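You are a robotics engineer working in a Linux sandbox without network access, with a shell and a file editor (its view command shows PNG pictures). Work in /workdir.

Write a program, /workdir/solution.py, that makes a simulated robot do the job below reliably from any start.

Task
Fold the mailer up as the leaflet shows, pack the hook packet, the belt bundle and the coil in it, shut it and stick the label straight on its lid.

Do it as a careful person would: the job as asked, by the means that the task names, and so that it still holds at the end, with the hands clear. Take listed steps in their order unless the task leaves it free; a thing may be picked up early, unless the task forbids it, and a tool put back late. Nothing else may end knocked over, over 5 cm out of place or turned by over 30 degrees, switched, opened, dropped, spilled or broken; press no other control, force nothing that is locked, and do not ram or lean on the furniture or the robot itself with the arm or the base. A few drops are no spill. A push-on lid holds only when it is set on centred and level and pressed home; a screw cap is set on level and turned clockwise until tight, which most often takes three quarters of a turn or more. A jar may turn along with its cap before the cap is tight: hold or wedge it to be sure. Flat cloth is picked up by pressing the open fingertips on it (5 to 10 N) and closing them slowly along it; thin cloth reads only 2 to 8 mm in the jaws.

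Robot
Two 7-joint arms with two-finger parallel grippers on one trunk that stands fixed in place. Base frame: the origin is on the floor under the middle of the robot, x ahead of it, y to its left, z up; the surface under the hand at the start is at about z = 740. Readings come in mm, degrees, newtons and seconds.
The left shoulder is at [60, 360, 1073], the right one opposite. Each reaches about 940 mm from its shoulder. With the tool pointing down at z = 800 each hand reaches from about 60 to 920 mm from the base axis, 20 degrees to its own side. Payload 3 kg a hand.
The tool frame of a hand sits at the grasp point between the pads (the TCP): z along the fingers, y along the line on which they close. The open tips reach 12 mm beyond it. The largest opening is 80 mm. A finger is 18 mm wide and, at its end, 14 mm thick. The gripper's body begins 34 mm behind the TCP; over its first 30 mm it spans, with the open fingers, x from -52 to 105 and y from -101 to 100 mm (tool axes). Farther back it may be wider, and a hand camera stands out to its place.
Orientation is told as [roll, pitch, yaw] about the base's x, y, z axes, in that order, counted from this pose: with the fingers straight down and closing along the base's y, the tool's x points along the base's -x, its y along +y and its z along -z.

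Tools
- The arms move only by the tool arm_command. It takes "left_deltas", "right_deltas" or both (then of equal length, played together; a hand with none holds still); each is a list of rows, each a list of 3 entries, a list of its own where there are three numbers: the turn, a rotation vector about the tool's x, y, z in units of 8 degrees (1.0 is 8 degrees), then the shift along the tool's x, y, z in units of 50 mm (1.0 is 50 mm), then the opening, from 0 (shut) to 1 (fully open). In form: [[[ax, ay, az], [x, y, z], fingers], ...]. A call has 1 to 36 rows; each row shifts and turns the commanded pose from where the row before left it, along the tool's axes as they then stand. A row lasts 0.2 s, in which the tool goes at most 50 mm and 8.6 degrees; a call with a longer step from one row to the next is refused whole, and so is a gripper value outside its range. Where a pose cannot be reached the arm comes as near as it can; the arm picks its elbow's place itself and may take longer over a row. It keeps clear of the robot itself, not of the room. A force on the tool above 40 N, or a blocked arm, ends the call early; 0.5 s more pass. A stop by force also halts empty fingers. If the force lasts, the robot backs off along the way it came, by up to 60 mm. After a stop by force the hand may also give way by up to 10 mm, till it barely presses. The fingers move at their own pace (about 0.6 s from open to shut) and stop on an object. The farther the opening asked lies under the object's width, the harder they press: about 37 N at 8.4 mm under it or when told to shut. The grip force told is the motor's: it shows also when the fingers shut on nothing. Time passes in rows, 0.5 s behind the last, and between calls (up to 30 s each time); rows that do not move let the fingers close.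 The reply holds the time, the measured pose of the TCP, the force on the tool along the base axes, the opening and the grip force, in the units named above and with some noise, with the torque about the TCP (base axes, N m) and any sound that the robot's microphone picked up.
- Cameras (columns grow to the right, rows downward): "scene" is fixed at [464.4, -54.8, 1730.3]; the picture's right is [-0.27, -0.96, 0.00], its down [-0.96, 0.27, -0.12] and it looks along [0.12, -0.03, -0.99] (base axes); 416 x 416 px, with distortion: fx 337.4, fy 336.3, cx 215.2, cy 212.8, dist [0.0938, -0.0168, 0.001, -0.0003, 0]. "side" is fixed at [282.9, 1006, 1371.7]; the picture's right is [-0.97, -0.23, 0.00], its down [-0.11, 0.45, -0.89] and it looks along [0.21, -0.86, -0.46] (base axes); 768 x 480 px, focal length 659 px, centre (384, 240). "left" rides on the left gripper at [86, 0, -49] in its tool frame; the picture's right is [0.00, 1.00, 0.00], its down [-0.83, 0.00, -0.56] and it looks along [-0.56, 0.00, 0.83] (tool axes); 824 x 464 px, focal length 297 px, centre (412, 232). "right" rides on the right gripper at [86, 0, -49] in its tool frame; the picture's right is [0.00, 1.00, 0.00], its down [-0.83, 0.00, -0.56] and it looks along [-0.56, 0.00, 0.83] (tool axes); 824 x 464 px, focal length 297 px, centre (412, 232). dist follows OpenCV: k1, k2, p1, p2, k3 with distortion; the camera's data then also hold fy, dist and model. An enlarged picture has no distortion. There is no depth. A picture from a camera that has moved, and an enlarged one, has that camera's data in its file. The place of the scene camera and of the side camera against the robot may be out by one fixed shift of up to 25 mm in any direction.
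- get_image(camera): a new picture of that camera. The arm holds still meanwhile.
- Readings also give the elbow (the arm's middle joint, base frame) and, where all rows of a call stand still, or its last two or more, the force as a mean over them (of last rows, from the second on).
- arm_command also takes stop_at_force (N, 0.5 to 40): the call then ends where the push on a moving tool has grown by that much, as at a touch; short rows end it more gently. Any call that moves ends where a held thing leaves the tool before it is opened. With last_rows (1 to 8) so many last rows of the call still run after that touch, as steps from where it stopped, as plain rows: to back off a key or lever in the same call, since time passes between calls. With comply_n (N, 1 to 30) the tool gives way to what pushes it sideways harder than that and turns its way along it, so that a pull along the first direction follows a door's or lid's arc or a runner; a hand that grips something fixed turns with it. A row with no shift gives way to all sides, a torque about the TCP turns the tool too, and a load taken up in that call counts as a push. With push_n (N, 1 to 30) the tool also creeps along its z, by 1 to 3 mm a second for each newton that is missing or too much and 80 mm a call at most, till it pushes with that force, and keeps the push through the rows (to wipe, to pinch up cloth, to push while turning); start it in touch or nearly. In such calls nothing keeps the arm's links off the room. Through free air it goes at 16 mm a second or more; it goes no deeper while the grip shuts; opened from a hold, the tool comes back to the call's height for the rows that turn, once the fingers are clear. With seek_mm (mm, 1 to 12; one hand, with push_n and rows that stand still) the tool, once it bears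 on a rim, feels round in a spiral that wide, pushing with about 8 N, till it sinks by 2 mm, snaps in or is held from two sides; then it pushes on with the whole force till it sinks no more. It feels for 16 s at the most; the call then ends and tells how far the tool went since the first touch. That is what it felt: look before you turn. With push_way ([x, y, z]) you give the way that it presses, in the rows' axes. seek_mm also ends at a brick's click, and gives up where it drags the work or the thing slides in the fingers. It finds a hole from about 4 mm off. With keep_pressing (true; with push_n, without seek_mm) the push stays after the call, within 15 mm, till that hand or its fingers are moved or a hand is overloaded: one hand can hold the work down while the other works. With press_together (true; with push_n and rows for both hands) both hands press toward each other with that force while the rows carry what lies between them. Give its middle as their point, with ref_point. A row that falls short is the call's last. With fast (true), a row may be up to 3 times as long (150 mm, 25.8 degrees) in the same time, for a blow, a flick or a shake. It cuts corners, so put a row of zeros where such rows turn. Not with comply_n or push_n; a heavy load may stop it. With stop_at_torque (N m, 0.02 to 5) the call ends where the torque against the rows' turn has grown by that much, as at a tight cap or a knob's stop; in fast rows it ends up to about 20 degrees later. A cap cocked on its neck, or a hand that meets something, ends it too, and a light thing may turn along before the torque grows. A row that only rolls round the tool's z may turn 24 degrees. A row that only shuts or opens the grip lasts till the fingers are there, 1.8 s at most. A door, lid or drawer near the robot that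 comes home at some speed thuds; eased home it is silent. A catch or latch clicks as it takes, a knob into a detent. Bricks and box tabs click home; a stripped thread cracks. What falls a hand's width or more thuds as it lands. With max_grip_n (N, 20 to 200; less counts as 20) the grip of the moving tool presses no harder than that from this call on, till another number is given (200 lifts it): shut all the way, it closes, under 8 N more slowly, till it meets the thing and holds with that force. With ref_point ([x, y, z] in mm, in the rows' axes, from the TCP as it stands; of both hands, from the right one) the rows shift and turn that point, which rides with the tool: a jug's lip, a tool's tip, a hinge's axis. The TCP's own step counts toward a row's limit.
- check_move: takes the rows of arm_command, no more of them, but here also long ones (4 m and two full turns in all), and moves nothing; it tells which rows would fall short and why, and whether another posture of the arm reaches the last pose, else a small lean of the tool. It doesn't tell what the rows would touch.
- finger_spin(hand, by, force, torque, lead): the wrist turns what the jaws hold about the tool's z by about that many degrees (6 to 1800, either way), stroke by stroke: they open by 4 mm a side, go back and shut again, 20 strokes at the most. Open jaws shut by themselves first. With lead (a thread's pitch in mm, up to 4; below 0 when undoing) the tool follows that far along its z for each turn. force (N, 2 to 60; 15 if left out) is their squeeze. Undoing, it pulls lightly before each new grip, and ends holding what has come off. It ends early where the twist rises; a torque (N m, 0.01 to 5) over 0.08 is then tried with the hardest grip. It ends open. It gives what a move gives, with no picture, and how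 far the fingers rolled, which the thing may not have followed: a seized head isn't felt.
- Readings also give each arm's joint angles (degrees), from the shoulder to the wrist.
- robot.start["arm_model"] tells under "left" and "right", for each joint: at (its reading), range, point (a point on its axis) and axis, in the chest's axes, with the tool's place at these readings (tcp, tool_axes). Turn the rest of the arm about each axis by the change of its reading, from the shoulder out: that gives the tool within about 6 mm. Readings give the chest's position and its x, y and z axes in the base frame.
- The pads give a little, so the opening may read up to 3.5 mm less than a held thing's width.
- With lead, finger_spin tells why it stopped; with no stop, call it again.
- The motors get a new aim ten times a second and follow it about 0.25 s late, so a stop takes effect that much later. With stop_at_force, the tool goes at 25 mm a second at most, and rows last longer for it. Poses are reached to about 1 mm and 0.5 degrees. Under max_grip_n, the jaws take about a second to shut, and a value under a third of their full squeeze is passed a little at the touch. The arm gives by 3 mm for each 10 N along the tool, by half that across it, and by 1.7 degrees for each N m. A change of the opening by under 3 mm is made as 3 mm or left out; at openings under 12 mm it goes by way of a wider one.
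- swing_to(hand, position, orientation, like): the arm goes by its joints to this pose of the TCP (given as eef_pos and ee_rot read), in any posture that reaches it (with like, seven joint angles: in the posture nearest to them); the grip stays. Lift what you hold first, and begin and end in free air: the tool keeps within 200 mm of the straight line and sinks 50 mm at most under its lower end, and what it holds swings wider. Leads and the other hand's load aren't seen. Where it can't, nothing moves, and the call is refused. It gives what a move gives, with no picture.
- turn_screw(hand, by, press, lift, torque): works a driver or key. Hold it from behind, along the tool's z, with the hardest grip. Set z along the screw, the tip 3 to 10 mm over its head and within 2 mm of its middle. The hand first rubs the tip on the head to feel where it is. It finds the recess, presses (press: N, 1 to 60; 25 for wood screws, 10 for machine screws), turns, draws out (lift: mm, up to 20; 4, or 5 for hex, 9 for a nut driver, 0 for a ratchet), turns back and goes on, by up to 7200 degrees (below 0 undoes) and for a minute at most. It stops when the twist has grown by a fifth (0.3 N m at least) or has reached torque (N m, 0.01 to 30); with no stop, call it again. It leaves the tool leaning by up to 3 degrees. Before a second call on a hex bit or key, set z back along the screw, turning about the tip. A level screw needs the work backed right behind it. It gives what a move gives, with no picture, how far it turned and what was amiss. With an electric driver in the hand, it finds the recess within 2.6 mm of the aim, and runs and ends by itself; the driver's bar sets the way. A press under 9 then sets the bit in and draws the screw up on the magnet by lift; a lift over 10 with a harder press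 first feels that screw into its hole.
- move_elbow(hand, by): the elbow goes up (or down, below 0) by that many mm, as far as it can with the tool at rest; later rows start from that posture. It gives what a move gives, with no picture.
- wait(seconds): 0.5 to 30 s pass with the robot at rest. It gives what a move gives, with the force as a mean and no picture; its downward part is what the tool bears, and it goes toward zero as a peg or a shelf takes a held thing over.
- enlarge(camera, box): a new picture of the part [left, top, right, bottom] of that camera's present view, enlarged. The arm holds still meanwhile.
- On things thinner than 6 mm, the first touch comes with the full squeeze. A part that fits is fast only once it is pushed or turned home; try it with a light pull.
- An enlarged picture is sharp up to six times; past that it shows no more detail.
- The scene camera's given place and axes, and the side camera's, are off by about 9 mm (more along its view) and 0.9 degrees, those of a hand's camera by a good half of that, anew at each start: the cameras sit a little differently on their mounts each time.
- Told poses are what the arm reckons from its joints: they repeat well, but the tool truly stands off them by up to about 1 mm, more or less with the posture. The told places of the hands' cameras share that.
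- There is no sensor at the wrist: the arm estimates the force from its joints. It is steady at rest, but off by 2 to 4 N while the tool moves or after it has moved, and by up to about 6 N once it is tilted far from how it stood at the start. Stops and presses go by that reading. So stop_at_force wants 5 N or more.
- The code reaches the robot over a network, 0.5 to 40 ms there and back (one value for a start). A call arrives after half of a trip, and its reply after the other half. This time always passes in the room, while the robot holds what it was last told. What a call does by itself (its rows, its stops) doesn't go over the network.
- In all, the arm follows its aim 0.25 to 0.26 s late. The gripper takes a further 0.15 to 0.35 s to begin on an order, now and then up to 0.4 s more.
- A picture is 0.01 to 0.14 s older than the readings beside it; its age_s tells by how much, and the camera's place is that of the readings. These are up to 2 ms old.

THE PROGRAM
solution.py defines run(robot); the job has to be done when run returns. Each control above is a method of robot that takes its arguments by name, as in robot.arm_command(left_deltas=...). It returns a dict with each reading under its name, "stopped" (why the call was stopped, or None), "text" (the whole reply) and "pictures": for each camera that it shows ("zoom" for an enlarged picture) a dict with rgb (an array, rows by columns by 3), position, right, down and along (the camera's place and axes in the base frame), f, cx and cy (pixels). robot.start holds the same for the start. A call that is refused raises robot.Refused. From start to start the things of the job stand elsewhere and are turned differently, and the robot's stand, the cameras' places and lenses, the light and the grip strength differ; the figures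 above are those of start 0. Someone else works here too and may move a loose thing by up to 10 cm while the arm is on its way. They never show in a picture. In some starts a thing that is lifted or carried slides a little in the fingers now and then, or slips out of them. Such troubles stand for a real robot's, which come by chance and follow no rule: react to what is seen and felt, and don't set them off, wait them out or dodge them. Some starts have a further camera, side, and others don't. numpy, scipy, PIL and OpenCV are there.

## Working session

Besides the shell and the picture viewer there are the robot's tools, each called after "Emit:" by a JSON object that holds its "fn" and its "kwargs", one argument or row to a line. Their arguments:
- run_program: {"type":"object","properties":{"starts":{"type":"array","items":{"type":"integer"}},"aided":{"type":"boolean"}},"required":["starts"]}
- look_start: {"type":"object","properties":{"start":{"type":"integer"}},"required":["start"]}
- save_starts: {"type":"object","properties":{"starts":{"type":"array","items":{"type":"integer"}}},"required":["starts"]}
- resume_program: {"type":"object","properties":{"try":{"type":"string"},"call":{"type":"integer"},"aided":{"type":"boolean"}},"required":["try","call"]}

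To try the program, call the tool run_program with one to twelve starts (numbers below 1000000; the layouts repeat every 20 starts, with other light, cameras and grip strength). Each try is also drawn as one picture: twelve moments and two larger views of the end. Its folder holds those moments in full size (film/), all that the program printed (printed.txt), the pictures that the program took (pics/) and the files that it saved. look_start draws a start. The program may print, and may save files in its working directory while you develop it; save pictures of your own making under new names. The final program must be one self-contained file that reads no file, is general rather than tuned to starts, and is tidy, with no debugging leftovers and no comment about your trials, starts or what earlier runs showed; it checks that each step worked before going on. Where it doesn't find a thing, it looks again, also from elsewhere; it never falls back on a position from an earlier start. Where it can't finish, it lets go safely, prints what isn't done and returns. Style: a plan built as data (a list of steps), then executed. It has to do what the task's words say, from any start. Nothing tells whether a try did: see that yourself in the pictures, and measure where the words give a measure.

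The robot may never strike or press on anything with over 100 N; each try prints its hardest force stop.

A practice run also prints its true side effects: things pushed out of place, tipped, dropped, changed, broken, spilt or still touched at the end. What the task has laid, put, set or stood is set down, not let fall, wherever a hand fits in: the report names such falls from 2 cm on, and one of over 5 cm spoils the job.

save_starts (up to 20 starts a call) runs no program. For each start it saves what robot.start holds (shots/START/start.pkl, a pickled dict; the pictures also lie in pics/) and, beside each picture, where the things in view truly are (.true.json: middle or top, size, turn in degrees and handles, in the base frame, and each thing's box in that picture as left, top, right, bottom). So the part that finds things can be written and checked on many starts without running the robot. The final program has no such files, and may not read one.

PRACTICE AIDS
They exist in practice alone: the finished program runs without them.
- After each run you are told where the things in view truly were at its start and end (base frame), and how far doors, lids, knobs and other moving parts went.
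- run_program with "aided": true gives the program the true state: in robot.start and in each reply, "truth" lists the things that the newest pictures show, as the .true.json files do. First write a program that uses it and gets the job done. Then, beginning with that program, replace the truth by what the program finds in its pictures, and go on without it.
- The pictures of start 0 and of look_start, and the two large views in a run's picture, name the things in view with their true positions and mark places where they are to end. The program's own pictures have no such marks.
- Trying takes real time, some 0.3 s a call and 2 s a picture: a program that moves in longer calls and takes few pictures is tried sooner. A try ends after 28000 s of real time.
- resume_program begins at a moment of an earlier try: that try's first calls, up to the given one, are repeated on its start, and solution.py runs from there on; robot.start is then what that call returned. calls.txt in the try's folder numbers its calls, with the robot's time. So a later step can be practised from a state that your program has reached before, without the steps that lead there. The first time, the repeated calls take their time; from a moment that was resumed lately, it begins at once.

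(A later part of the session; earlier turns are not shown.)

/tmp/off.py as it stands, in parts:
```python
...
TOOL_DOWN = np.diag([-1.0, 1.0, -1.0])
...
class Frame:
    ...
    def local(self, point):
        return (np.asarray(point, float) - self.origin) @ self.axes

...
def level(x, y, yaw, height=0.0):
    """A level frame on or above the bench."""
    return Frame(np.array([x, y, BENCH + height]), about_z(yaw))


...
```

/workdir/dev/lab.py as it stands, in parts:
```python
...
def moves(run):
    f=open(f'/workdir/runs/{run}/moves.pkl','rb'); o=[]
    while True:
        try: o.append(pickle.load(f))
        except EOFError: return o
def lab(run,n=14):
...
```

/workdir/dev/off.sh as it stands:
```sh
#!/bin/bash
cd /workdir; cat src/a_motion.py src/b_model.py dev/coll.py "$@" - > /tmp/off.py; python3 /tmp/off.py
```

```bash
cd /workdir; sed -n 150,480p src/c_vision.py
```

```text
    offset = steps[at] + 0.5 * np.clip((after - before) / np.maximum(4 * peak - 2 * before - 2 * after, 1e-6), -1, 1)
    return offset, seen, seen & (peak > 0.17) & (outside[rows, at] < 0.6 * inside[rows, at])


def fit_edges(views, signals, body, place, start, spread, reaches=(8, 4, 2.5)):
    """Adjusts values until the body's outline lies on the edges in the views.

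    place(values) gives the body's slabs, and spread how far each value is likely to be from its start.
    Gives the values and the share of the visible outline that lies on an edge."""
    values = start = np.array(start, float)
    for reach in reaches:
        slabs, targets, visible = place(values), [], 0
        for view, signal in zip(views, signals):
            numbers, pixels, normals = silhouette(view, body, slabs)
            if len(numbers):
                offset, seen, found = find_edges(view, signal, pixels, normals, reach)
                visible += seen.sum()
                targets.append((view, numbers[found], normals[found], ((pixels * normals).sum(axis=1) + offset)[found]))

        def misses(trial):
            points = body.rim_points(place(trial))
            return np.concatenate([(view.project(points[numbers]) * normals).sum(axis=1) - line
                                   for view, numbers, normals, line in targets] + [(trial - start) / spread])

        values = least_squares(misses, values, loss="soft_l1", f_scale=reach / 8, x_scale=spread, max_nfev=15).x
    return values, (abs(misses(values)[:-len(values)]) < 1.5).sum() / max(visible, 30)


def fit_areas(views, colour, body, place, start, spread):
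    """Searches value by value for the outline that covers most of the colour and least else."""
    evidence = [cv2.resize(np.float32((2 * view.shows(colour) - 1) * view.clear), None, fx=1 / SMALL, fy=1 / SMALL,
                           interpolation=cv2.INTER_AREA) for view in views]

    def score(trial):
        clouds = [slab.point(corners) for corners, slab in zip(body.corners, place(trial))]
        masks = [view.covered(clouds, SMALL) for view in views]
        return (sum((mask * shown[:len(mask), :mask.shape[1]]).sum() for mask, shown in zip(masks, evidence))
                - 8 * (((trial - start) / spread) ** 2).sum())

    values = start = np.array(start, float)
    for scale in (1.0, 0.5, 0.25, 0.12):
        for step in np.diag(np.array(spread) * scale):
            values = max((values + k * step for k in (0, -1, 1, -2, 2)), key=score)
    return values


# ---------------------------------------------------------------- finding things

class Eyes:
    """Takes pictures with the hands' cameras and finds things in them."""

    def __init__(self, arms):
        self.arms = arms
        self.mount = {side: np.zeros(6) for side in HANDS}
        self.cast = {}

    def view(self, side, box=None):
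        picture = self.arms.picture(HANDS[side], box)
        if side not in self.cast:
            rgb = np.asarray(picture["rgb"], np.float32).reshape(-1, 3)
            pale = (rgb.sum(axis=1) > np.median(rgb.sum(axis=1))) & (rgb.min(axis=1) > 0.72 * rgb.max(axis=1))
            self.cast[side] = np.median(rgb[pale], axis=0)
        parts = [Frame(*self.arms.pose(hand)).point(part) for hand in HANDS
                 for part in hand_parts(self.arms.width(hand))[:4 if hand == side else None]]
        return View(picture, side, self.cast[side], self.mount[side], parts)

    def blank(self, views):
        """The flat blank, wherever it lies."""
        card = merged([view.from_above(view.shows(CARD_COLOUR), BENCH + CARD) for view in views])
        outlines = [outline for *_, outline in PANELS.values()]
        x, y, yaw, agreement = best_match(2 * card - 1, [(outlines, 1)], range(-180, 180, 4))
        return Mailer(level(x, y, yaw)) if agreement > 0.6 else None

    def calibrate(self, views, blank):
        """Learns how the cameras sit on their mounts from the flat blank, seen from several sides."""
        def place(values):
            self.mount = {LEFT: values[3:9], RIGHT: values[9:]}
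            for view in views:
                view.remount(self.mount[view.side])
            return Mailer(level(*values[:3])).slabs()

        start = [*blank.frame.origin[:2], blank.frame.yaw, *self.mount[LEFT], *self.mount[RIGHT]]
        values, share = fit_edges(views, [view.tint(CARD_COLOUR) for view in views], BLANK, place, start,
                                  [20, 20, 5] + [3, 3, 3, 0.4, 0.4, 0.4] * 2, (16, 10, 6, 4, 2.5, 2.5))
        place(values)
        return Mailer(level(*values[:3])) if share > 0.7 else None

    def mailer(self, views, guess, doubts, shift=6.0):
        """The mailer near a guess, with the creases in doubts free by about so many degrees; and how well it fits."""
        def state(values):
            return Mailer(level(*values[:3]), {**guess.folds, **dict(zip(doubts, values[3:]))})

        def place(values):
            return state(values).slabs()

        start = [*guess.frame.origin[:2], guess.frame.yaw, *[guess.angle(crease) for crease in doubts]]
        spread = [shift, shift, shift / 3, *doubts.values()]
        refine = partial(fit_edges, views, [view.tint(CARD_COLOUR) for view in views], BLANK, place,
                         fit_areas(views, CARD_COLOUR, BLANK, place, start, spread))
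        values, share = refine(spread)
        if doubts:
            stiff, stiff_share = refine(spread[:3] + [0.05] * len(doubts))
            if stiff_share > share + 0.02:
                values, share = stiff, stiff_share
        return state(values), share

    def item(self, views, item):
        """The frame under the middle of an item, its first axis along the item's length; None if it is not seen."""
        z, found = BENCH + ITEM_HEIGHT / 2, []
        for view in views:
            colour = view.from_above(view.shows_item(item), z)
            ground = view.from_above(view.shows_bench() | view.shows(CARD_COLOUR), z)
            joined = cv2.morphologyEx(np.uint8(colour > 0.5), cv2.MORPH_CLOSE, np.ones((11, 11), np.uint8))
            for blob in cv2.findContours(joined, cv2.RETR_EXTERNAL, cv2.CHAIN_APPROX_NONE)[0]:
                (column, row), sides, angle = cv2.minAreaRect(blob)
                middle = GRID[0, 0] + CELL * np.array([row, column])
                ring = abs(norm(GRID - middle) - 0.5 * item.length - 25) < CELL
                misfit = norm(CELL * np.sort(sides) - [item.width, item.length])
                if misfit < 24 and np.nansum(ground[ring]) > 0.5 * max(np.isfinite(ground[ring]).sum(), 0.3 * ring.sum()):
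                    found.append((misfit, *middle, (90 if sides[0] > sides[1] else 0) - angle))
        fits = [fit_edges(views, [view.tint(item.colour) for view in views], item.body, lambda trial: [level(*trial)],
                          start, [8, 8, 15], (6, 4, 2.5)) for _, *start in sorted(found)[:3]]
        values, share = max(fits, key=lambda fit: fit[1], default=(None, 0))
        return level(*values) if share > 0.3 else None

    def contents(self, view, box):
        """The items of which a fair part shows on the floor of the box."""
        floor = (abs(box.local(np.insert(GRID, 2, BENCH, axis=-1))[..., :2]) < (94, 54)).all(axis=-1)
        return {item for item in ITEMS if CELL ** 2 * np.nansum(
            view.from_above(view.shows_item(item), BENCH + ITEM_HEIGHT)[floor]) > 0.15 * item.length * item.width}

    def label(self, views, front):
        """The frame of the label on its feeder, the second axis pointing away from its free end."""
        light = merged([view.from_above(view.level, BENCH + LABEL_HEIGHT) for view in views])
        in_reach = (GRID[..., 0] > front) & (norm(GRID - SHOULDERS[RIGHT][:2]) < 790)
        evidence = np.where(in_reach, np.clip((light - 0.6) / 0.25, -1, 1), 0).astype(np.float32)
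        parts = [([rectangle(30, 45)], 1), ([rectangle(52, 18) + np.array([0, 66])], -1),
                 *[([rectangle(10, 25) + np.array([side * 43, 13])], -1) for side in HANDS]]
        *start, agreement = best_match(evidence, parts, range(-180, 180, 6))
        values, share = fit_edges(views, [view.level - 0.3 for view in views], LABEL,
                                  lambda trial: [level(*trial, LABEL_HEIGHT)], start, [8, 8, 6], (6, 4, 2.5))
        return level(*values, LABEL_HEIGHT) if agreement > 0.4 and share > 0.45 else None

    def label_on(self, views, lid):
        """The label's u, v and turn against a frame on the lid; None if it is not there."""
        def place(values):
            return [Frame(lid.point((*values[:2], 0)), lid.axes @ about_z(values[2]))]

        values, share = fit_edges(views, [1 - view.tint(CARD_COLOUR) for view in views], LABEL, place,
                                  np.zeros(3), [8, 8, 6], (12, 8, 4, 2.5))
        return values if share > 0.5 else None

    def bare(self, views):
        """The map of where nothing lies on the bench."""
        return np.any([view.from_above(view.shows_bench(), BENCH) > 0.5 for view in views], axis=0)

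    def front_edge(self, views):
        """The x of the bench's edge toward the robot."""
        bench = merged([view.from_above(view.shows_bench() | view.shows(CARD_COLOUR), BENCH) for view in views])
        profile = np.nan_to_num(merged(bench.T[abs(GRID[0, :, 1]) < 250]))
        gain = np.cumsum(profile - 0.5)
        return GRID[np.argmin(gain[:len(gain) // 2]), 0, 0] + CELL / 2

    def back_limit(self, views, blank):
        """The x at which the leaflet's foot begins, told by the brown of its drawings."""
        brown = np.uint8(np.any([view.from_above(view.shows(CARD_COLOUR), BENCH) > 0.5 for view in views], axis=0))
        for corners, slab in zip(BLANK.corners, blank.slabs()):
            cells = (slab.point(corners)[:, :2] - GRID[0, 0]) / CELL
            hull = cv2.convexHull(np.round(cells[:, ::-1]).astype(np.int32))
            cv2.polylines(cv2.fillConvexPoly(brown, hull, 0), [hull], True, 0, 7)
        drawn = cv2.morphologyEx(brown, cv2.MORPH_OPEN, np.ones((5, 5), np.uint8)) > 0
        return np.min(GRID[drawn & (GRID[..., 0] > 600) & (abs(GRID[..., 1]) < 400), 0], initial=GRID[-1, 0, 0]) - 30
```

```bash
cd /workdir; grep -n "def find_label" src/e_steps.py; sed -n '/^def find_label/,$p' src/e_steps.py; cat dev/lab.py; ls runs/084_start39/pics | tail -30
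```

```text
401:def find_label(job):
def find_label(job):
    """The label's frame as seen from close by; if it is not where it was, it is sought from farther off."""
    def seen_from(way):
        return job.eyes.label(job.views({RIGHT: way}), job.edge)

    for _ in range(3):
        before, seen = job.label, seen_from(lookout(job.label, (0, 0, 0), 0, 30, 200))
        if seen and norm(seen.origin - before.origin) < 25:
            return seen
        around = level(*before.origin[:2], 0, LABEL_HEIGHT)
        for camera in (-90, 180, -10):
            seen = seen or seen_from(lookout(around, (0, 0, 0), camera, 20, 340))
        if not seen:
            break
        job.label = seen
    raise Failed("there is no label on the feeder")


def peel_label(job):
    """Bends the label's free end up with one finger, pinches it and peels it off; gives the hand's roll."""
    arms, eyes, label, lean = job.arms, job.eyes, find_label(job), 28
    pinch = (BEND, 0) + (BELOW + TIP) * ray(90 + lean)
    ready = pinch + 16 * ray(180 + lean)
    roll = min((0, 15, 25, 35, 45), key=lambda roll: cramp(RIGHT, label_way(label, roll, NEAR, -58, 30, lean, 64, TIP)))

    def way(v, z, gap=64, rows=3):
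        return label_way(label, roll, NEAR, v, z, lean, gap, TIP, rows)

    arms.work({RIGHT: [way(-45, 60, rows=1), way(-58, 30, rows=1), Way(rows=2)]})
    arms.work({RIGHT: [way(-58, -9, rows=5), way(-44, -9), way(-44, 0), way(-42, 8), way(*ready)]})
    arms.work({RIGHT: [way(*ready, gap) for gap in (56, 48, 40, 32)] + [Way(rows=4)]})
    arms.work({RIGHT: [Way(gap=gap, rows=2) for gap in (24, 16, 8, 0)] + [Way(rows=4)]})
    arms.work({RIGHT: [way(-14, 43, 0, 4), way(2, 68, 0, 4), way(30, 120, 0, 6)]})
    left_behind = eyes.label([eyes.view(RIGHT)], job.edge)
    if left_behind and norm(left_behind.origin - label.origin) < 25:
        raise Failed("the label is still on the feeder")
    return roll


def hanging(lid, roll, tilt, lean, above=0, gap=0, rows=3):
    """The hand that holds the label at a tilt, with its far end over the place where it belongs."""
    v, z = (45, above) + (44.5 - BEND) * ray(180 - tilt)
    return label_way(lid, roll, NEAR, v, z, lean, gap, -BELOW, rows)


def lay_label(job, lid, roll):
    """Sets the label's far end on the lid, swings it down, and holds it there to free the glued finger."""
    arms, way = job.arms, partial(hanging, lid, roll)

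    def holding(z, gap, rows):
        return label_way(lid, roll, FAR, BEND + 25, z, -6, gap, rows=rows)

    arms.work({RIGHT: [way(51, 45, 8), Way(rows=2)] + [way(*tilts) for tilts in (
        (51, 45), (40, 45), (30, 42), (20, 30), (10, 12), (2, 0), (-4, -6))] + [Way(rows=3)]})
    lower = arms.bear_down(RIGHT, 3.5).point[2] - way(-4, -6).point[2]
    arms.send({RIGHT: [way(-4, -6, lower, gap, 2) for gap in (0, 8, 16, 24)] + [Way(rows=2)]})
    arms.work({RIGHT: [holding(-4, 24, 6)]})
    arms.work({RIGHT: [holding(-4, gap, 2) for gap in range(28, 68, 4)]})
    arms.travel({RIGHT: [holding(45, 64, 1)]})


def dab_label(job, lid):
    """Presses the label on from end to end."""
    for v in np.linspace(37, -37, 6):
        above, down = (lid.way((0, v, z), tool(-90), 20, rows=rows) for z, rows in ((7, 2), (-6, 6)))
        job.arms.work({RIGHT: [above, down, above]})
    job.arms.travel({RIGHT: [lid.way((0, 0, 100), tool(-90), OPEN)]})


def stick_label(job):
    arms, frame = job.arms, job.mailer.frame
    job.settle(["lid", "flap"])
    arms.visit({LEFT: lookout(frame, (0, 0, 45), 180, 58, 560)})
    roll = peel_label(job)
    arms.travel({RIGHT: [label_way(frame.moved(240, 0, 0), roll, NEAR, 50, 200, 0, 0)]})
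    lid = job.hover(RIGHT, lambda frame: hanging(frame.moved(*LABEL_PLACE), roll, 51, 45, 40, rows=1)).moved(*LABEL_PLACE)
    lay_label(job, lid, roll)
    dab_label(job, lid)


def look_at_label(job):
    job.look()
    lid = job.mailer.frame.moved(*LABEL_PLACE)
    found = job.eyes.label_on(job.views({RIGHT: lookout(lid, (0, 0, 0), 0, 15, 240)}), lid)
    job.labelled = found is not None and abs(found[2]) < 5
import pickle,glob,sys
def moves(run):
    f=open(f'/workdir/runs/{run}/moves.pkl','rb'); o=[]
    while True:
        try: o.append(pickle.load(f))
        except EOFError: return o
def lab(run,n=14):
    print(run)
    ms=[m for m in moves(run) if 'label' in m['where'] or 'peel' in m['where']]
    L0=None
    for m in ms[:n]:
        r=m['reply']; P=np.array(r['right_eef_pos']); A=Rotation.from_euler('xyz',r['right_ee_rot'],degrees=True).as_matrix()@TOOL_DOWN
        t=m['truth'].get('label'); b=m['truth'].get('mailer')
        if t:
            if L0 is None: L0=level(*t['centre'][:2],t['yaw'],75); continue
            if 'peel' in m['where']: F=L0
            elif b: F=level(*b['centre'][:2],b['yaw'],72)
            else: continue
            print('  %-14s c %s z %s tip %s F %s w%.1f'%(m['where'][:14],F.local(t['centre']).round(1),(np.array(t['foot_top_z'])-F.origin[2]).round(),F.local(P+12*A[:,2]).round(1),(np.array(r['right_contact_force'])@F.axes).round(),r['right_width']),'d %.1f'%norm(np.array(t['centre'])-P),t['tilt'],'' if F is L0 else b['centre'][:2])
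396_right.json
396_right.png
403_right.json
403_right.png
407_left.json
407_left.png
408_right.json
408_right.png
410_right.json
410_right.png
414_right.json
414_right.png
421_right.json
421_right.png
425_left.json
425_left.png
426_right.json
426_right.png
428_right.json
428_right.png
432_right.json
432_right.png
439_right.json
439_right.png
443_left.json
443_left.png
444_right.json
444_right.png
446_right.json
446_right.png
```

```bash
cd /workdir; dev/off.sh dev/lab.py <<E
lab('084_start39',14); lab('084_start23',8); lab('084_start50',8);lab('080_start31',8)
ms=[m for m in moves('084_start39') if 'peel' in m['where']]
print(ms[0]['truth'])
E
sed -n '/^def label_way/,/^def find_label/p' src/e_steps.py; grep -n "^BEND\|^BELOW\|^TIP\|^NEAR\|LABEL" src/a_motion.py src/b_model.py src/d_job.py src/e_steps.py | head -20; RUN=084_start39 python3 dev/tile.py 2 800 pics/408_right pics/410_right
```

```text
084_start39
  peel_label:161 c [ 0.   0.  -0.3] z [-1.  1.] tip [ -1.  -23.   34.8] F [2. 0. 1.] w64.4 d 54.0 0 
  peel_label:161 c [0.3 2.  8.7] z [-0. 17.] tip [-0.6 -6.3 17.6] F [ 2.  2. -1.] w64.4 d 24.0 6 
  peel_label:161 c [-0.3 17.3 -0.3] z [-0.  1.] tip [ -0.6 -19.5  10.3] F [ 2.  2. -1.] w32.5 d 47.4 0 
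  peel_label:161 c [-0.3 17.3 -0.3] z [-0.  1.] tip [ -0.6 -19.5  10.3] F [ 1.  2. -1.] w0.0 d 47.4 0 
  peel_label:161 c [-0.3 17.3 -0.3] z [-0.  1.] tip [ -1.   36.9 109.5] F [1. 1. 0.] w0.0 d 121.2 0 
  views:890/look c [490.1 121.2   2.7] z [3. 4.] tip [ 21.    0.  146.3] F [ 1. -2.  1.] w80.1 d 512.2 0 [448.0, -13.0]
  stick_label:16 c [490.1 121.2   2.7] z [3. 4.] tip [ 20.7   1.6 146.6] F [ 0. -1.  1.] w80.1 d 512.2 0 [448.0, -13.0]
  peel_label:161 c [-0.3 17.3 -0.3] z [-0.  1.] tip [ -0.8 -17.9  35. ] F [2. 2. 1.] w64.1 d 61.4 0 
  peel_label:161 c [-0.3 17.3 -0.3] z [-0.  1.] tip [-0.2 -0.7 17.6] F [ 2.  1. -1.] w64.1 d 37.0 0 
  peel_label:161 c [-0.3 17.3 -0.3] z [-0.  1.] tip [ -0.8 -13.6  10.6] F [1. 3. 1.] w31.9 d 42.4 0 
  peel_label:161 c [-0.3 17.3 -0.3] z [-0.  1.] tip [ -0.7 -13.7  10.6] F [1. 3. 1.] w0.0 d 42.4 0 
  peel_label:161 c [-0.3 17.3 -0.3] z [-0.  1.] tip [ -0.8  42.5 110.1] F [ 1. -1. -1.] w0.0 d 122.6 0 
  views:890/look c [490.1 121.2   2.7] z [3. 4.] tip [ 20.3   1.7 144.8] F [2. 1. 1.] w80.1 d 512.1 0 [448.0, -13.0]
084_start23
  peel_label:161 c [ 0.   0.  -0.3] z [-1.  1.] tip [  0.4 -22.1  34.3] F [2. 0. 2.] w64.2 d 53.0 0 
  peel_label:161 c [0.1 2.2 7.7] z [-0. 17.] tip [ 0.3 -4.4 17.6] F [2. 1. 3.] w64.2 d 23.9 0 
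  peel_label:161 c [0.9 7.6 6.7] z [-0. 13.] tip [  0.4 -17.7  10.8] F [1. 1. 4.] w32.2 d 34.2 7 
  peel_label:161 c [ 0.3 20.6 -0.3] z [-0.  1.] tip [  0.4 -17.7  10.8] F [1. 0. 4.] w0.0 d 49.0 0 
  peel_label:161 c [ 0.3 20.6 -0.3] z [-0.  1.] tip [  0.2  38.2 109.6] F [ 1. -1.  4.] w0.0 d 121.1 0 
  stick_label:16 c [360.9 152.7   2.7] z [3. 4.] tip [240.5  51.1 128.2] F [ 0.  1. -1.] w0.0 d 209.1 0 [450.0, -14.0]
  hover:917/stic c [360.9 152.7   2.7] z [3. 4.] tip [20.6  1.  95.2] F [2. 2. 4.] w0.0 d 389.4 0 [450.0, -14.0]
084_start50
  peel_label:161 c [ 0.   0.  -0.3] z [-1.  1.] tip [ -0.7 -23.   34.6] F [ 0. -0.  2.] w63.5 d 53.8 0 
  peel_label:161 c [0.5 1.3 7.7] z [-0. 16.] tip [-1.2 -6.  17.2] F [ 1. -1.  2.] w63.5 d 23.9 0 
  peel_label:161 c [0.5 1.3 9.7] z [-0. 19.] tip [ -0.4 -19.4   9.8] F [1. 1. 2.] w31.6 d 28.4 13 
  peel_label:161 c [-0.4  5.4 15.7] z [-0. 32.] tip [ -0.4 -19.5   9.9] F [ 1. -0.  2.] w0.3 d 30.8 10 
  peel_label:161 c [-0.5 44.3 90.7] z [ 50. 132.] tip [ -0.5  37.5 109.3] F [ 1. -1.  2.] w0.3 d 31.7 65 
  stick_label:16 c [240.2  49.2 107.7] z [ 63. 153.] tip [239.7  50.3 127.5] F [1. 0. 1.] w0.3 d 31.8 91 [452.0, -14.0]
  hover:917/stic c [20.8 13.4 78.7] z [ 44. 113.] tip [20.   1.8 94.9] F [ 0. -2.  2.] w0.6 d 31.9 51 [452.0, -14.0]
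080_start31
  views:880/peel c [ 0.   0.  -0.3] z [-1.  1.] tip [ 18.6   2.2 106.5] F [-3. -1.  1.] w77.7 d 120.1 0 
  peel_label:156 c [ 0.   0.  -0.3] z [-1.  1.] tip [  0.4 -22.3  34.2] F [-1. -1.  1.] w63.8 d 53.0 0 
  peel_label:156 c [0.4 2.  7.7] z [-0. 17.] tip [ 1.  -5.1 17.2] F [-1. -1.  0.] w63.8 d 23.8 0 
  peel_label:156 c [-0.1 15.3 -0.3] z [-0. -0.] tip [  0.9 -19.1   9.8] F [-2. -1.  1.] w31.6 d 45.1 0 
  peel_label:156 c [-0.1 15.3 -0.3] z [-0. -0.] tip [  0.9 -19.1   9.8] F [-2. -1.  1.] w0.0 d 45.1 0 
  peel_label:156 c [-0.1 15.3 -0.3] z [-0. -0.] tip [  0.   37.5 109.4] F [-0. -2. -1.] w0.0 d 121.4 0 
  views:880/look c [244.8 154.6   2.7] z [3. 3.] tip [ 20.7   3.4 145.9] F [-1. -1.  1.] w79.6 d 314.2 0 [455.0, 48.0]
{'mailer': {'name': 'mailer', 'centre': [448.0, -13.0, 741.0], 'size': [206.0, 108.0, 3.0], 'yaw': -92.0, 'tilt': 0, 'foot_top_z': [740.0, 743.0]}, 'hook packet': {'name': 'hook packet', 'centre': [452.0, -17.0, 751.0], 'size': [70.0, 40.0, 16.0], 'yaw': -1.0, 'tilt': 0, 'foot_top_z': [743.0, 759.0]}, 'mailer inside': {'name': 'mailer inside', 'top': [452.0, -13.0, 743.0], 'size': [162.0, 81.0], 'yaw': -92.0}, 'belt bundle': {'name': 'belt bundle', 'centre': [449.0, -71.0, 751.0], 'size': [54.0, 54.0, 17.0], 'yaw': -102.0, 'tilt': 0, 'foot_top_z': [743.0, 760.0]}, 'coil': {'name': 'coil', 'centre': [453.0, 41.0, 751.0], 'size': [52.0, 52.0, 16.0], 'yaw': -28.0, 'tilt': 0, 'foot_top_z': [743.0, 759.0]}, 'label': {'name': 'label', 'centre': [535.0, -510.0, 815.0], 'size': [60.0, 90.0, 0.0], 'yaw': -81.0, 'tilt': 0, 'foot_top_z': [814.0, 816.0]}, 'label feeder': {'name': 'label feeder', 'centre': [573.0, -504.0, 777.0], 'size': [120.0, 118.0, 75.0], 'yaw': -81.0, 'tilt': 0, 'foot_top_z': [740.0, 815.0]}, 'mailer left wall top': {'name': 'mailer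 left wall top', 'centre': [452.0, 87.0, 811.0], 'moves': 'turns', 'axis': [1.0, -0.03, 0.0], 'pivot': [452.0, 91.0, 810.0], 'now': 86.1, 'shut_open': [90.0, 0.0]}, 'mailer left outer wall': {'name': 'mailer left outer wall', 'centre': [452.0, 91.0, 776.0], 'moves': 'turns', 'axis': [1.0, -0.03, 0.0], 'pivot': [452.0, 90.0, 741.0], 'now': 89.6, 'shut_open': [90.0, 0.0]}, 'mailer left front ear': {'name': 'mailer left front ear', 'centre': [421.0, 88.0, 775.0], 'handles': [[439.0, 88.0, 771.0]], 'moves': 'turns', 'axis': [0.01, 0.0, -1.0], 'pivot': [397.0, 89.0, 777.0], 'now': 89.5, 'shut_open': [90.0, 0.0]}, 'mailer left inner wall': {'name': 'mailer left inner wall', 'centre': [452.0, 83.0, 777.0], 'handles': [[452.0, 83.0, 751.0]], 'moves': 'turns', 'axis': [1.0, -0.03, 0.0], 'pivot': [452.0, 84.0, 811.0], 'now': 93.3, 'shut_open': [90.0, 0.0]}, 'mailer left lid wing': {'name': 'mailer left lid wing', 'centre': [453.0, 77.0, 783.0], 'handles': [[444.0, 76.0, 756.0]], 'moves': 'turns', 'axis': [-1.0, 0.03, -0.04], 'pivot': [453.0, 79.0, 808.0], 'now': 94.1, 'shut_open': [90.0, 0.0]}, 'mailer left back ear': {'name': 'mailer left back ear', 'centre': [481.0, 86.0, 774.0], 'handles': [[463.0, 87.0, 770.0]], 'moves': 'turns', 'axis': [-0.02, 0.0, 1.0], 'pivot': [505.0, 85.0, 777.0], 'now': 89.5, 'shut_open': [90.0, 0.0]}, 'mailer right wall top': {'name': 'mailer right wall top', 'centre': [445.0, -113.0, 811.0], 'moves': 'turns', 'axis': [-1.0, 0.03, 0.0], 'pivot': [445.0, -117.0, 810.0], 'now': 84.3, 'shut_open': [90.0, 0.0]}, 'mailer right back ear': {'name': 'mailer right back ear', 'centre': [474.0, -114.0, 774.0], 'handles': [[456.0, -114.0, 770.0]], 'moves': 'turns', 'axis': [0.02, 0.0, -1.0], 'pivot': [498.0, -115.0, 777.0], 'now': 89.5, 'shut_open': [90.0, 0.0]},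 'mailer right outer wall': {'name': 'mailer right outer wall', 'centre': [445.0, -116.0, 776.0], 'moves': 'turns', 'axis': [-1.0, 0.03, 0.0], 'pivot': [445.0, -116.0, 741.0], 'now': 89.6, 'shut_open': [90.0, 0.0]}}
def label_way(frame, roll, finger, v, z, lean, gap, up=0.0, rows=3):
    """The right hand on the label's middle line, rolled about the line on which its fingers close."""
    way = finger_way(frame, finger, (0, v, z), tool(0, lean, -90), gap, up, rows)
    return replace(way, axes=way.axes @ about_y(roll))


def find_label(job):
src/a_motion.py:17:TIP = 12.0           # the fingertips reach this far beyond the TCP
src/a_motion.py:19:NEAR, FAR = -1, 1
src/b_model.py:167:LABEL = Body([rectangle(30, 45)], 0.0, 3.0)
src/b_model.py:168:LABEL_HEIGHT = 75.0  # of the label on its feeder
src/e_steps.py:390:LABEL_PLACE = (20.0, 1.5, BOX_HEIGHT)   # right of the middle of the lid, as on the leaflet
src/e_steps.py:391:BEND = -15.0         # counted from the label's middle: the line about which its free end bends up
src/e_steps.py:392:BELOW = 12.0         # the fingertips pinch the free end this far from that line
src/e_steps.py:410:        around = level(*before.origin[:2], 0, LABEL_HEIGHT)
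src/e_steps.py:476:    lid = job.hover(RIGHT, lambda frame: hanging(frame.moved(*LABEL_PLACE), roll, 51, 45, 40, rows=1)).moved(*LABEL_PLACE)
src/e_steps.py:483:    lid = job.mailer.frame.moved(*LABEL_PLACE)Traceback (most recent call last):
    fh = fp.fileno()
         ^^^^^^^^^
AttributeError: '_idat' object has no attribute 'fileno'

During handling of the above exception, another exception occurred:

Traceback (most recent call last):
  File "/workdir/dev/tile.py", line 18, in <module>
    o.save('/workdir/dev/t.png'); print(run,len(fs),o.size)
    ~~~~~~^^^^^^^^^^^^^^^^^^^^^^
ValueError: cannot write empty image
```

```bash
cd /workdir; cat dev/tile.py | head -20
```

```text
import sys,glob,numpy as np
from PIL import Image
# tile.py cols width names... (names inside the newest run, or paths)
import os
run=os.environ.get('RUN') or sorted(glob.glob('/workdir/runs/*'),key=os.path.getmtime)[-1]
cols=int(sys.argv[1]); w=int(sys.argv[2]); fs=[]
for n in sys.argv[3:]:
    fs+= sorted(glob.glob(n)) if n.startswith('/') else sorted(glob.glob(f'{run}/{n}.png'))
from PIL import ImageDraw
ims=[]
for f in fs:
    i=Image.open(f).convert('RGB'); i=i.resize((w,int(i.height*w/i.width)),Image.LANCZOS); ImageDraw.Draw(i).text((3,3),os.path.basename(f)[:-4],fill=(255,0,0)); ims.append(i)
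rows=[ims[i:i+cols] for i in range(0,len(ims),cols)]
H=[max(i.height for i in r) for r in rows]
o=Image.new('RGB',(cols*w,sum(H)))
for k,r in enumerate(rows):
    for j,i in enumerate(r): o.paste(i,(j*w,sum(H[:k])))
o.save('/workdir/dev/t.png'); print(run,len(fs),o.size)
```

```bash
cd /workdir; dev/off.sh dev/lab.py <<'E'
import os
for d in sorted(glob.glob('/workdir/runs/0[678]*_start*')):
    run=os.path.basename(d)
    if not os.path.exists(d+'/moves.pkl'): continue
    try: ms=moves(run)
    except Exception as e: continue
    ms=[m for m in ms if m['where'].startswith('peel_label')]
    if not ms: continue
    L0=None; out=[]
    for m in ms:
        t=m['truth'].get('label')
        if not t: out.append('?'); continue
        if L0 is None: L0=level(*t['centre'][:2],t['yaw'],75)
        r=m['reply']; P=np.array(r['right_eef_pos']); A=Rotation.from_euler('xyz',r['right_ee_rot'],degrees=True).as_matrix()@TOOL_DOWN
        tip=L0.local(P+12*A[:,2])
        out.append('v%.0f/z%.0f/t%d(%.1f,%.1f,w%.0f)'%(L0.local(t['centre'])[1],t['foot_top_z'][1]-L0.origin[2],t['tilt'],tip[1],tip[2],r['right_width']))
    print(run,' '.join(out[1:5]),'| n',len(out))
E
```

```text
076_start0 v21/z-0/t0(-22.5,11.1,w0) v21/z-0/t0(-8.3,116.1,w0) v21/z-0/t0(-2.1,44.6,w79) v21/z-0/t0(-10.7,11.9,w0) | n 6
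078_start13 v5/z25/t0(1.5,25.6,w64) v-13/z59/t79(-22.8,14.0,w2) v49/z118/t65(34.4,108.7,w0) | n 4
078_start7 v6/z25/t0(1.7,25.5,w64) v1/z30/t5(-25.6,9.4,w0) v43/z129/t65(34.2,109.1,w0) | n 4
078_start8 v6/z25/t0(0.5,28.1,w64) v7/z27/t0(-24.1,15.5,w0) v46/z125/t65(32.6,113.2,w0) | n 4
079_start29 v8/z28/t0(8.0,25.0,w64) v8/z27/t1(-20.3,9.8,w0) v45/z128/t65(34.9,110.7,w0) | n 4
079_start34 v8/z27/t0(7.4,24.5,w64) v4/z33/t10(-20.6,10.4,w0) v43/z132/t65(35.2,110.2,w0) | n 4
079_start35 v11/z30/t0(10.9,23.7,w64) v5/z35/t15(-17.9,8.6,w0) v43/z136/t66(37.5,109.3,w0) | n 4
080_start21 v2/z15/t0(-7.5,17.4,w64) v2/z15/t0(-21.0,9.5,w32) v8/z27/t0(-20.5,9.9,w0) v45/z126/t66(35.1,108.6,w0) | n 5
080_start22 v2/z15/t0(-6.3,16.9,w64) v2/z15/t0(-20.6,10.4,w32) v8/z27/t0(-20.4,10.3,w0) v47/z126/t65(36.2,109.4,w0) | n 5
080_start31 v2/z17/t0(-5.1,17.2,w64) v15/z-0/t0(-19.1,9.8,w32) v15/z-0/t0(-19.1,9.8,w0) v15/z-0/t0(37.5,109.4,w0) | n 10
080_start32 v2/z17/t0(-5.7,17.7,w64) v2/z17/t0(-19.1,10.0,w32) v8/z28/t1(-19.6,10.1,w0) v47/z127/t65(36.7,109.3,w0) | n 5
080_start34 v1/z15/t0(-8.2,19.2,w64) v2/z16/t0(-21.6,11.8,w32) v8/z27/t0(-21.8,11.8,w0) v46/z126/t65(34.4,110.9,w0) | n 5
080_start36 v1/z15/t0(-7.7,17.5,w64) v2/z15/t0(-21.0,10.0,w32) v8/z27/t0(-20.6,10.3,w0) v46/z126/t65(34.8,109.2,w0) | n 5
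083_start23 v4/z17/t11(-4.2,17.2,w64) v4/z18/t11(-17.8,10.2,w32) v-4/z53/t61(-17.9,12.0,w0) v49/z125/t65(37.9,109.4,w0) | n 5
083_start26 v2/z16/t0(-5.8,17.6,w64) v1/z19/t12(-20.1,10.2,w32) v8/z27/t0(-20.2,10.0,w0) v47/z126/t66(36.9,109.4,w0) | n 5
083_start30 v1/z16/t0(-5.7,17.3,w64) v2/z17/t0(-19.2,10.1,w32) v6/z32/t9(-19.8,10.8,w0) v45/z130/t65(36.9,109.2,w0) | n 5
083_start37 v2/z16/t0(-6.5,17.7,w64) v2/z19/t12(-19.8,10.4,w32) v5/z33/t11(-19.9,10.4,w0) v44/z132/t65(36.4,109.5,w0) | n 5
083_start38 v2/z16/t0(-6.3,17.3,w64) v2/z18/t8(-19.7,10.4,w32) v5/z32/t9(-20.5,10.1,w1) v45/z131/t65(35.5,109.3,w1) | n 5
083_start44 v2/z22/t16(4.3,15.9,w64) v2/z22/t17(-9.2,8.4,w32) v11/z44/t29(-8.9,10.8,w3) v52/z139/t62(46.9,107.7,w0) | n 5
083_start47 v2/z17/t0(-5.5,17.1,w64) v1/z20/t14(-18.5,10.2,w32) v6/z34/t13(-18.6,10.3,w0) v44/z133/t65(37.3,109.1,w0) | n 5
084_start23 v2/z17/t0(-4.4,17.6,w64) v8/z13/t7(-17.7,10.8,w32) v21/z1/t0(-17.7,10.8,w0) v21/z1/t0(38.2,109.6,w0) | n 10
084_start25 v1/z16/t0(-6.8,17.7,w64) v2/z16/t0(-20.5,10.8,w32) v8/z27/t1(-20.6,10.3,w0) v47/z127/t65(36.0,109.5,w0) | n 5
084_start29 v2/z16/t0(-6.9,19.1,w64) v2/z17/t0(-20.6,12.1,w32) v8/z28/t1(-21.1,12.2,w0) v47/z126/t65(35.9,111.0,w0) | n 5
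084_start35 v3/z18/t0(-3.8,17.8,w64) v1/z20/t14(-17.7,10.3,w32) v6/z34/t13(-17.7,10.3,w0) v46/z133/t65(38.8,109.4,w0) | n 5
084_start39 v2/z17/t6(-6.3,17.6,w64) v17/z1/t0(-19.5,10.3,w32) v17/z1/t0(-19.5,10.3,w0) v17/z1/t0(36.9,109.5,w0) | n 15
084_start40 v2/z16/t0(-6.6,17.4,w64) v2/z16/t0(-20.1,10.2,w32) v3/z38/t39(-20.2,11.6,w0) v47/z125/t65(35.7,109.2,w0) | n 5
084_start47 v2/z16/t0(-5.8,17.4,w64) v3/z19/t12(-18.5,10.2,w32) v12/z27/t0(-17.4,11.2,w0) v49/z125/t66(37.8,109.1,w0) | n 5
084_start48 v2/z17/t0(-7.5,21.1,w64) v2/z18/t11(-21.4,13.4,w32) v-6/z54/t64(-20.2,14.7,w0) v48/z125/t65(34.6,113.4,w0) | n 5
084_start50 v1/z16/t0(-6.0,17.2,w64) v1/z19/t13(-19.4,9.8,w32) v5/z32/t10(-19.5,9.9,w0) v44/z132/t65(37.5,109.3,w0) | n 5
084_start53 v2/z14/t0(-7.2,17.4,w64) v2/z15/t0(-20.4,9.9,w32) v-11/z57/t71(-20.3,11.6,w0) v47/z124/t65(36.0,109.7,w0) | n 5
084_start57 v2/z16/t0(-5.9,17.6,w64) v2/z17/t0(-18.9,10.1,w32) v9/z28/t1(-20.0,10.4,w0) v48/z127/t65(37.1,109.6,w0) | n 5
```

```bash
cd /workdir; dev/off.sh dev/lab.py <<E | grep -v "views\|stick_l"
lab('084_start23',30)
E
RUN=/workdir/runs/084_start39 python3 dev/tile.py 2 800 pics/408_right pics/410_right pics/426_right pics/428_right; ls runs/084_start39/v | tail -22 | tr '\n' ' '
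```

```text
084_start23
  peel_label:161 c [ 0.   0.  -0.3] z [-1.  1.] tip [  0.4 -22.1  34.3] F [2. 0. 2.] w64.2 d 53.0 0 
  peel_label:161 c [0.1 2.2 7.7] z [-0. 17.] tip [ 0.3 -4.4 17.6] F [2. 1. 3.] w64.2 d 23.9 0 
  peel_label:161 c [0.9 7.6 6.7] z [-0. 13.] tip [  0.4 -17.7  10.8] F [1. 1. 4.] w32.2 d 34.2 7 
  peel_label:161 c [ 0.3 20.6 -0.3] z [-0.  1.] tip [  0.4 -17.7  10.8] F [1. 0. 4.] w0.0 d 49.0 0 
  peel_label:161 c [ 0.3 20.6 -0.3] z [-0.  1.] tip [  0.2  38.2 109.6] F [ 1. -1.  4.] w0.0 d 121.1 0 
  hover:917/stic c [360.9 152.7   2.7] z [3. 4.] tip [20.6  1.  95.2] F [2. 2. 4.] w0.0 d 389.4 0 [450.0, -14.0]
  lay_label:1638 c [360.9 152.7   2.7] z [3. 4.] tip [ 20.6 -11.4   7.4] F [0. 1. 0.] w0.0 d 377.7 0 [450.0, -14.0]
  bear_down:315/ c [360.9 152.7   2.7] z [3. 4.] tip [ 20.8 -11.4   3.6] F [ 0.  1. -0.] w0.0 d 377.3 0 [450.0, -14.0]
  bear_down:315/ c [360.9 152.7   2.7] z [3. 4.] tip [ 20.8 -11.2   0.2] F [0. 0. 1.] w0.0 d 377.1 0 [450.0, -14.0]
  bear_down:315/ c [360.9 152.7   2.7] z [3. 4.] tip [ 20.9 -11.1  -1.4] F [ 0. -1.  6.] w0.0 d 376.9 0 [450.0, -14.0]
  bear_down:315/ c [360.9 152.7   2.7] z [3. 4.] tip [ 20.9 -11.1  -1.7] F [ 1. -2.  9.] w0.0 d 376.9 0 [450.0, -14.0]
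  lay_label:1641 c [363.8 126.4   2.7] z [3. 4.] tip [ 20.1 -19.9  -0.5] F [-1. -2.  8.] w23.0 d 373.2 0 [470.0, -14.0]
  lay_label:1642 c [363.8 126.4   2.7] z [3. 4.] tip [ 20.1 -20.   -0.3] F [-3. -1.  7.] w23.4 d 373.2 0 [470.0, -14.0]
  lay_label:1643 c [362.9 122.4   2.7] z [3. 4.] tip [ 19.8 -42.7   1.6] F [-1.  3.  5.] w64.3 d 380.4 0 [474.0, -15.0]
  lay_label:1644 c [361.9 122.3   2.7] z [3. 4.] tip [ 18.9 -44.1  48.2] F [-0.  1. -0.] w64.2 d 385.1 0 [474.0, -16.0]
  dab_label:1651 c [361.9 122.3   2.7] z [3. 4.] tip [19.9 14.7  6.5] F [-0.  1.  2.] w19.7 d 358.9 0 [474.0, -16.0]
  dab_label:1651 c [362.9 122.4   2.7] z [3. 4.] tip [20.3 -0.3  6.9] F [-0.  1.  0.] w19.7 d 364.3 0 [474.0, -15.0]
  dab_label:1651 c [362.9 122.4   2.7] z [3. 4.] tip [ 20.  -14.9   6.4] F [-1.  1.  2.] w19.7 d 369.7 0 [474.0, -15.0]
  dab_label:1651 c [362.9 122.4   2.7] z [3. 4.] tip [ 19.8 -29.9   6.5] F [-0.  2.  1.] w19.7 d 375.7 0 [474.0, -15.0]
  dab_label:1651 c [362.9 122.4   2.7] z [3. 4.] tip [ 20.  -44.4   5.8] F [-0.  1. -0.] w19.7 d 381.7 0 [474.0, -15.0]
  dab_label:1651 c [362.9 122.4   2.7] z [3. 4.] tip [ 19.9 -59.1   5.2] F [-1.  2. -1.] w19.7 d 388.3 0 [474.0, -15.0]
  dab_label:1652 c [362.9 122.4   2.7] z [3. 4.] tip [ 20.3 -22.8  99.2] F [-0.  1.  0.] w80.0 d 387.6 0 [474.0, -15.0]
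  peel_label:161 c [ 0.3 20.6 -0.3] z [-0.  1.] tip [  0.1 -12.   34.3] F [ 3. -1.  4.] w64.0 d 59.2 0 
  peel_label:161 c [ 0.3 20.6  2.7] z [-0.  5.] tip [ 0.1  5.3 17.7] F [1. 0. 2.] w64.0 d 33.1 0 
  peel_label:161 c [ 0.3 20.6  2.7] z [-0.  5.] tip [ 0.4 -8.7 10.1] F [-1.  1.  4.] w32.0 d 39.3 0 
  peel_label:161 c [ 0.3  4.5 28.7] z [-0. 58.] tip [ 0.3 -5.5 15.3] F [ 2.  7. 13.] w0.3 d 16.1 73 
/workdir/runs/084_start39 4 (1600, 900)
0302.pkl 0303.pkl 0321.pkl 0322.pkl 0337.pkl 0342.pkl 0343.pkl 0347.pkl 0353.pkl 0357.pkl 0358.pkl 0360.pkl 0364.pkl 0370.pkl 0374.pkl 0375.pkl 0377.pkl 0381.pkl 0387.pkl 0391.pkl 0392.pkl 0394.pkl 
```

View /workdir/dev/t.png

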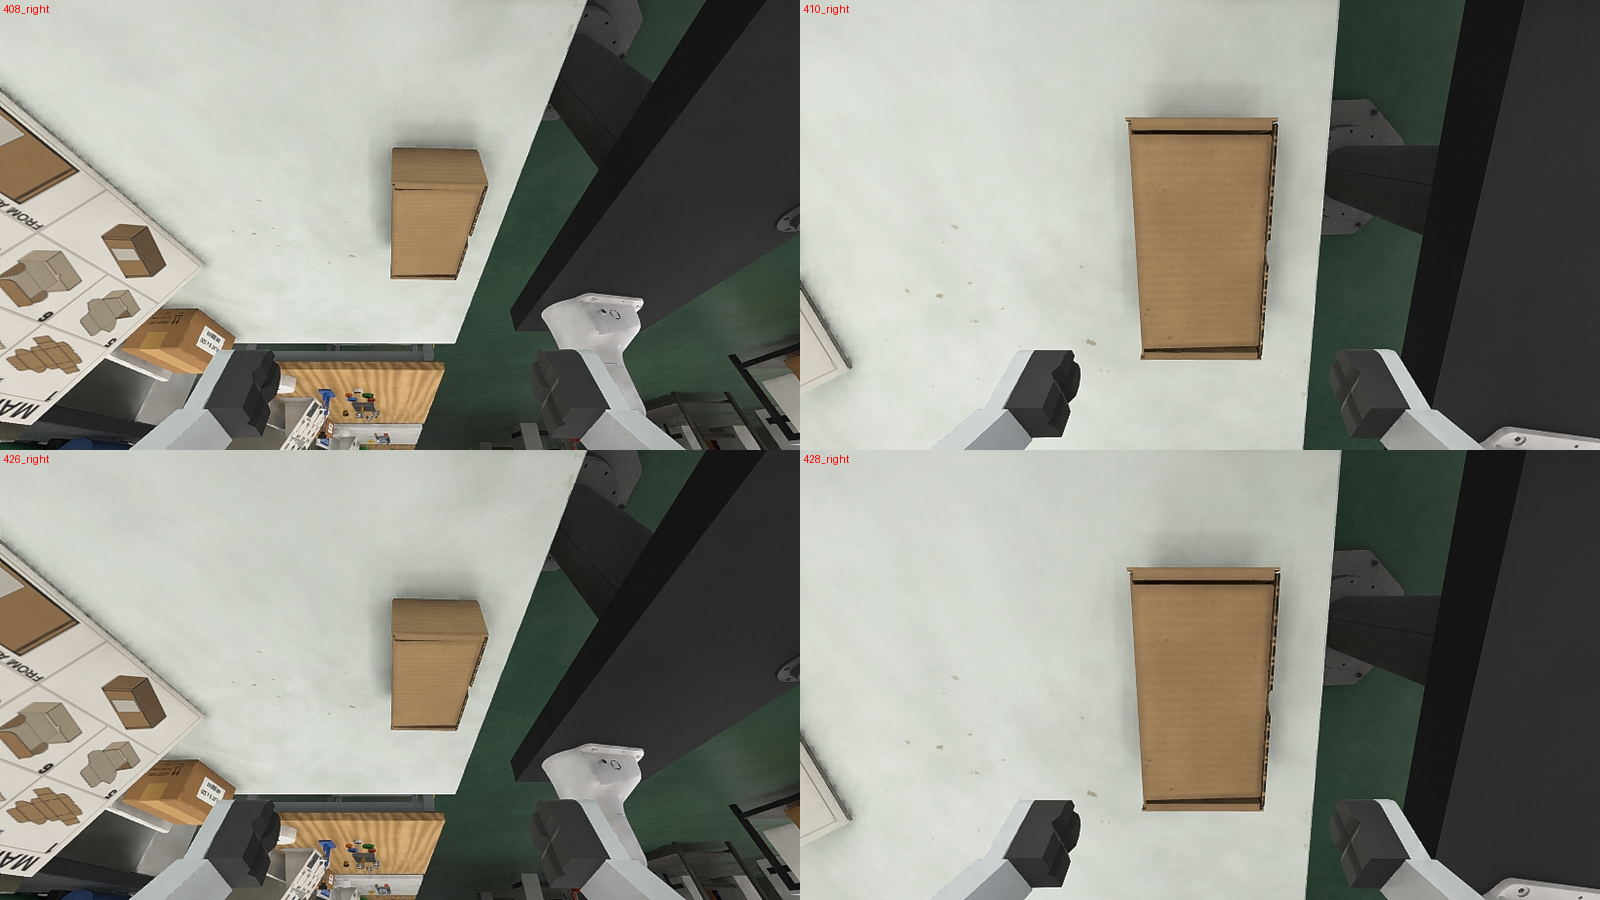

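```bash
cd /workdir; cat dev/vis.py; RUN=/workdir/runs/084_start39 python3 dev/tile.py 2 800 pics/396_right pics/403_right pics/414_right pics/421_right
```

```text
import pickle,glob,time
from PIL import Image
class FA(Arms):
    def __init__(s): s.last={}
    def picture(s,camera,box=None): return s.pic
def loadview(E,f):
    d=pickle.load(open(f,'rb')); E.arms.last=d['last']; E.arms.pic=d['pic']; v=E.view(-1 if d['camera']=='left' else 1); v.truth=d['truth']; v.raw=d['pic']['rgb']; return v
def draw(v,body,slabs,im=None,k=2):
    im=cv2.resize(v.raw,None,fx=k,fy=k,interpolation=cv2.INTER_CUBIC) if im is None else im
    for p in silhouette(v,body,slabs)[1]: cv2.circle(im,tuple(np.round((p+.5)*k-.5).astype(int).tolist()),1,(255,0,255),-1)
    return im
def off(F,t,period=360): return np.round([*(F.origin[:2]-t['centre'][:2]),wrap(F.yaw-t['yaw'],period)],1).tolist() if F else None
/workdir/runs/084_start39 4 (1600, 900)
```

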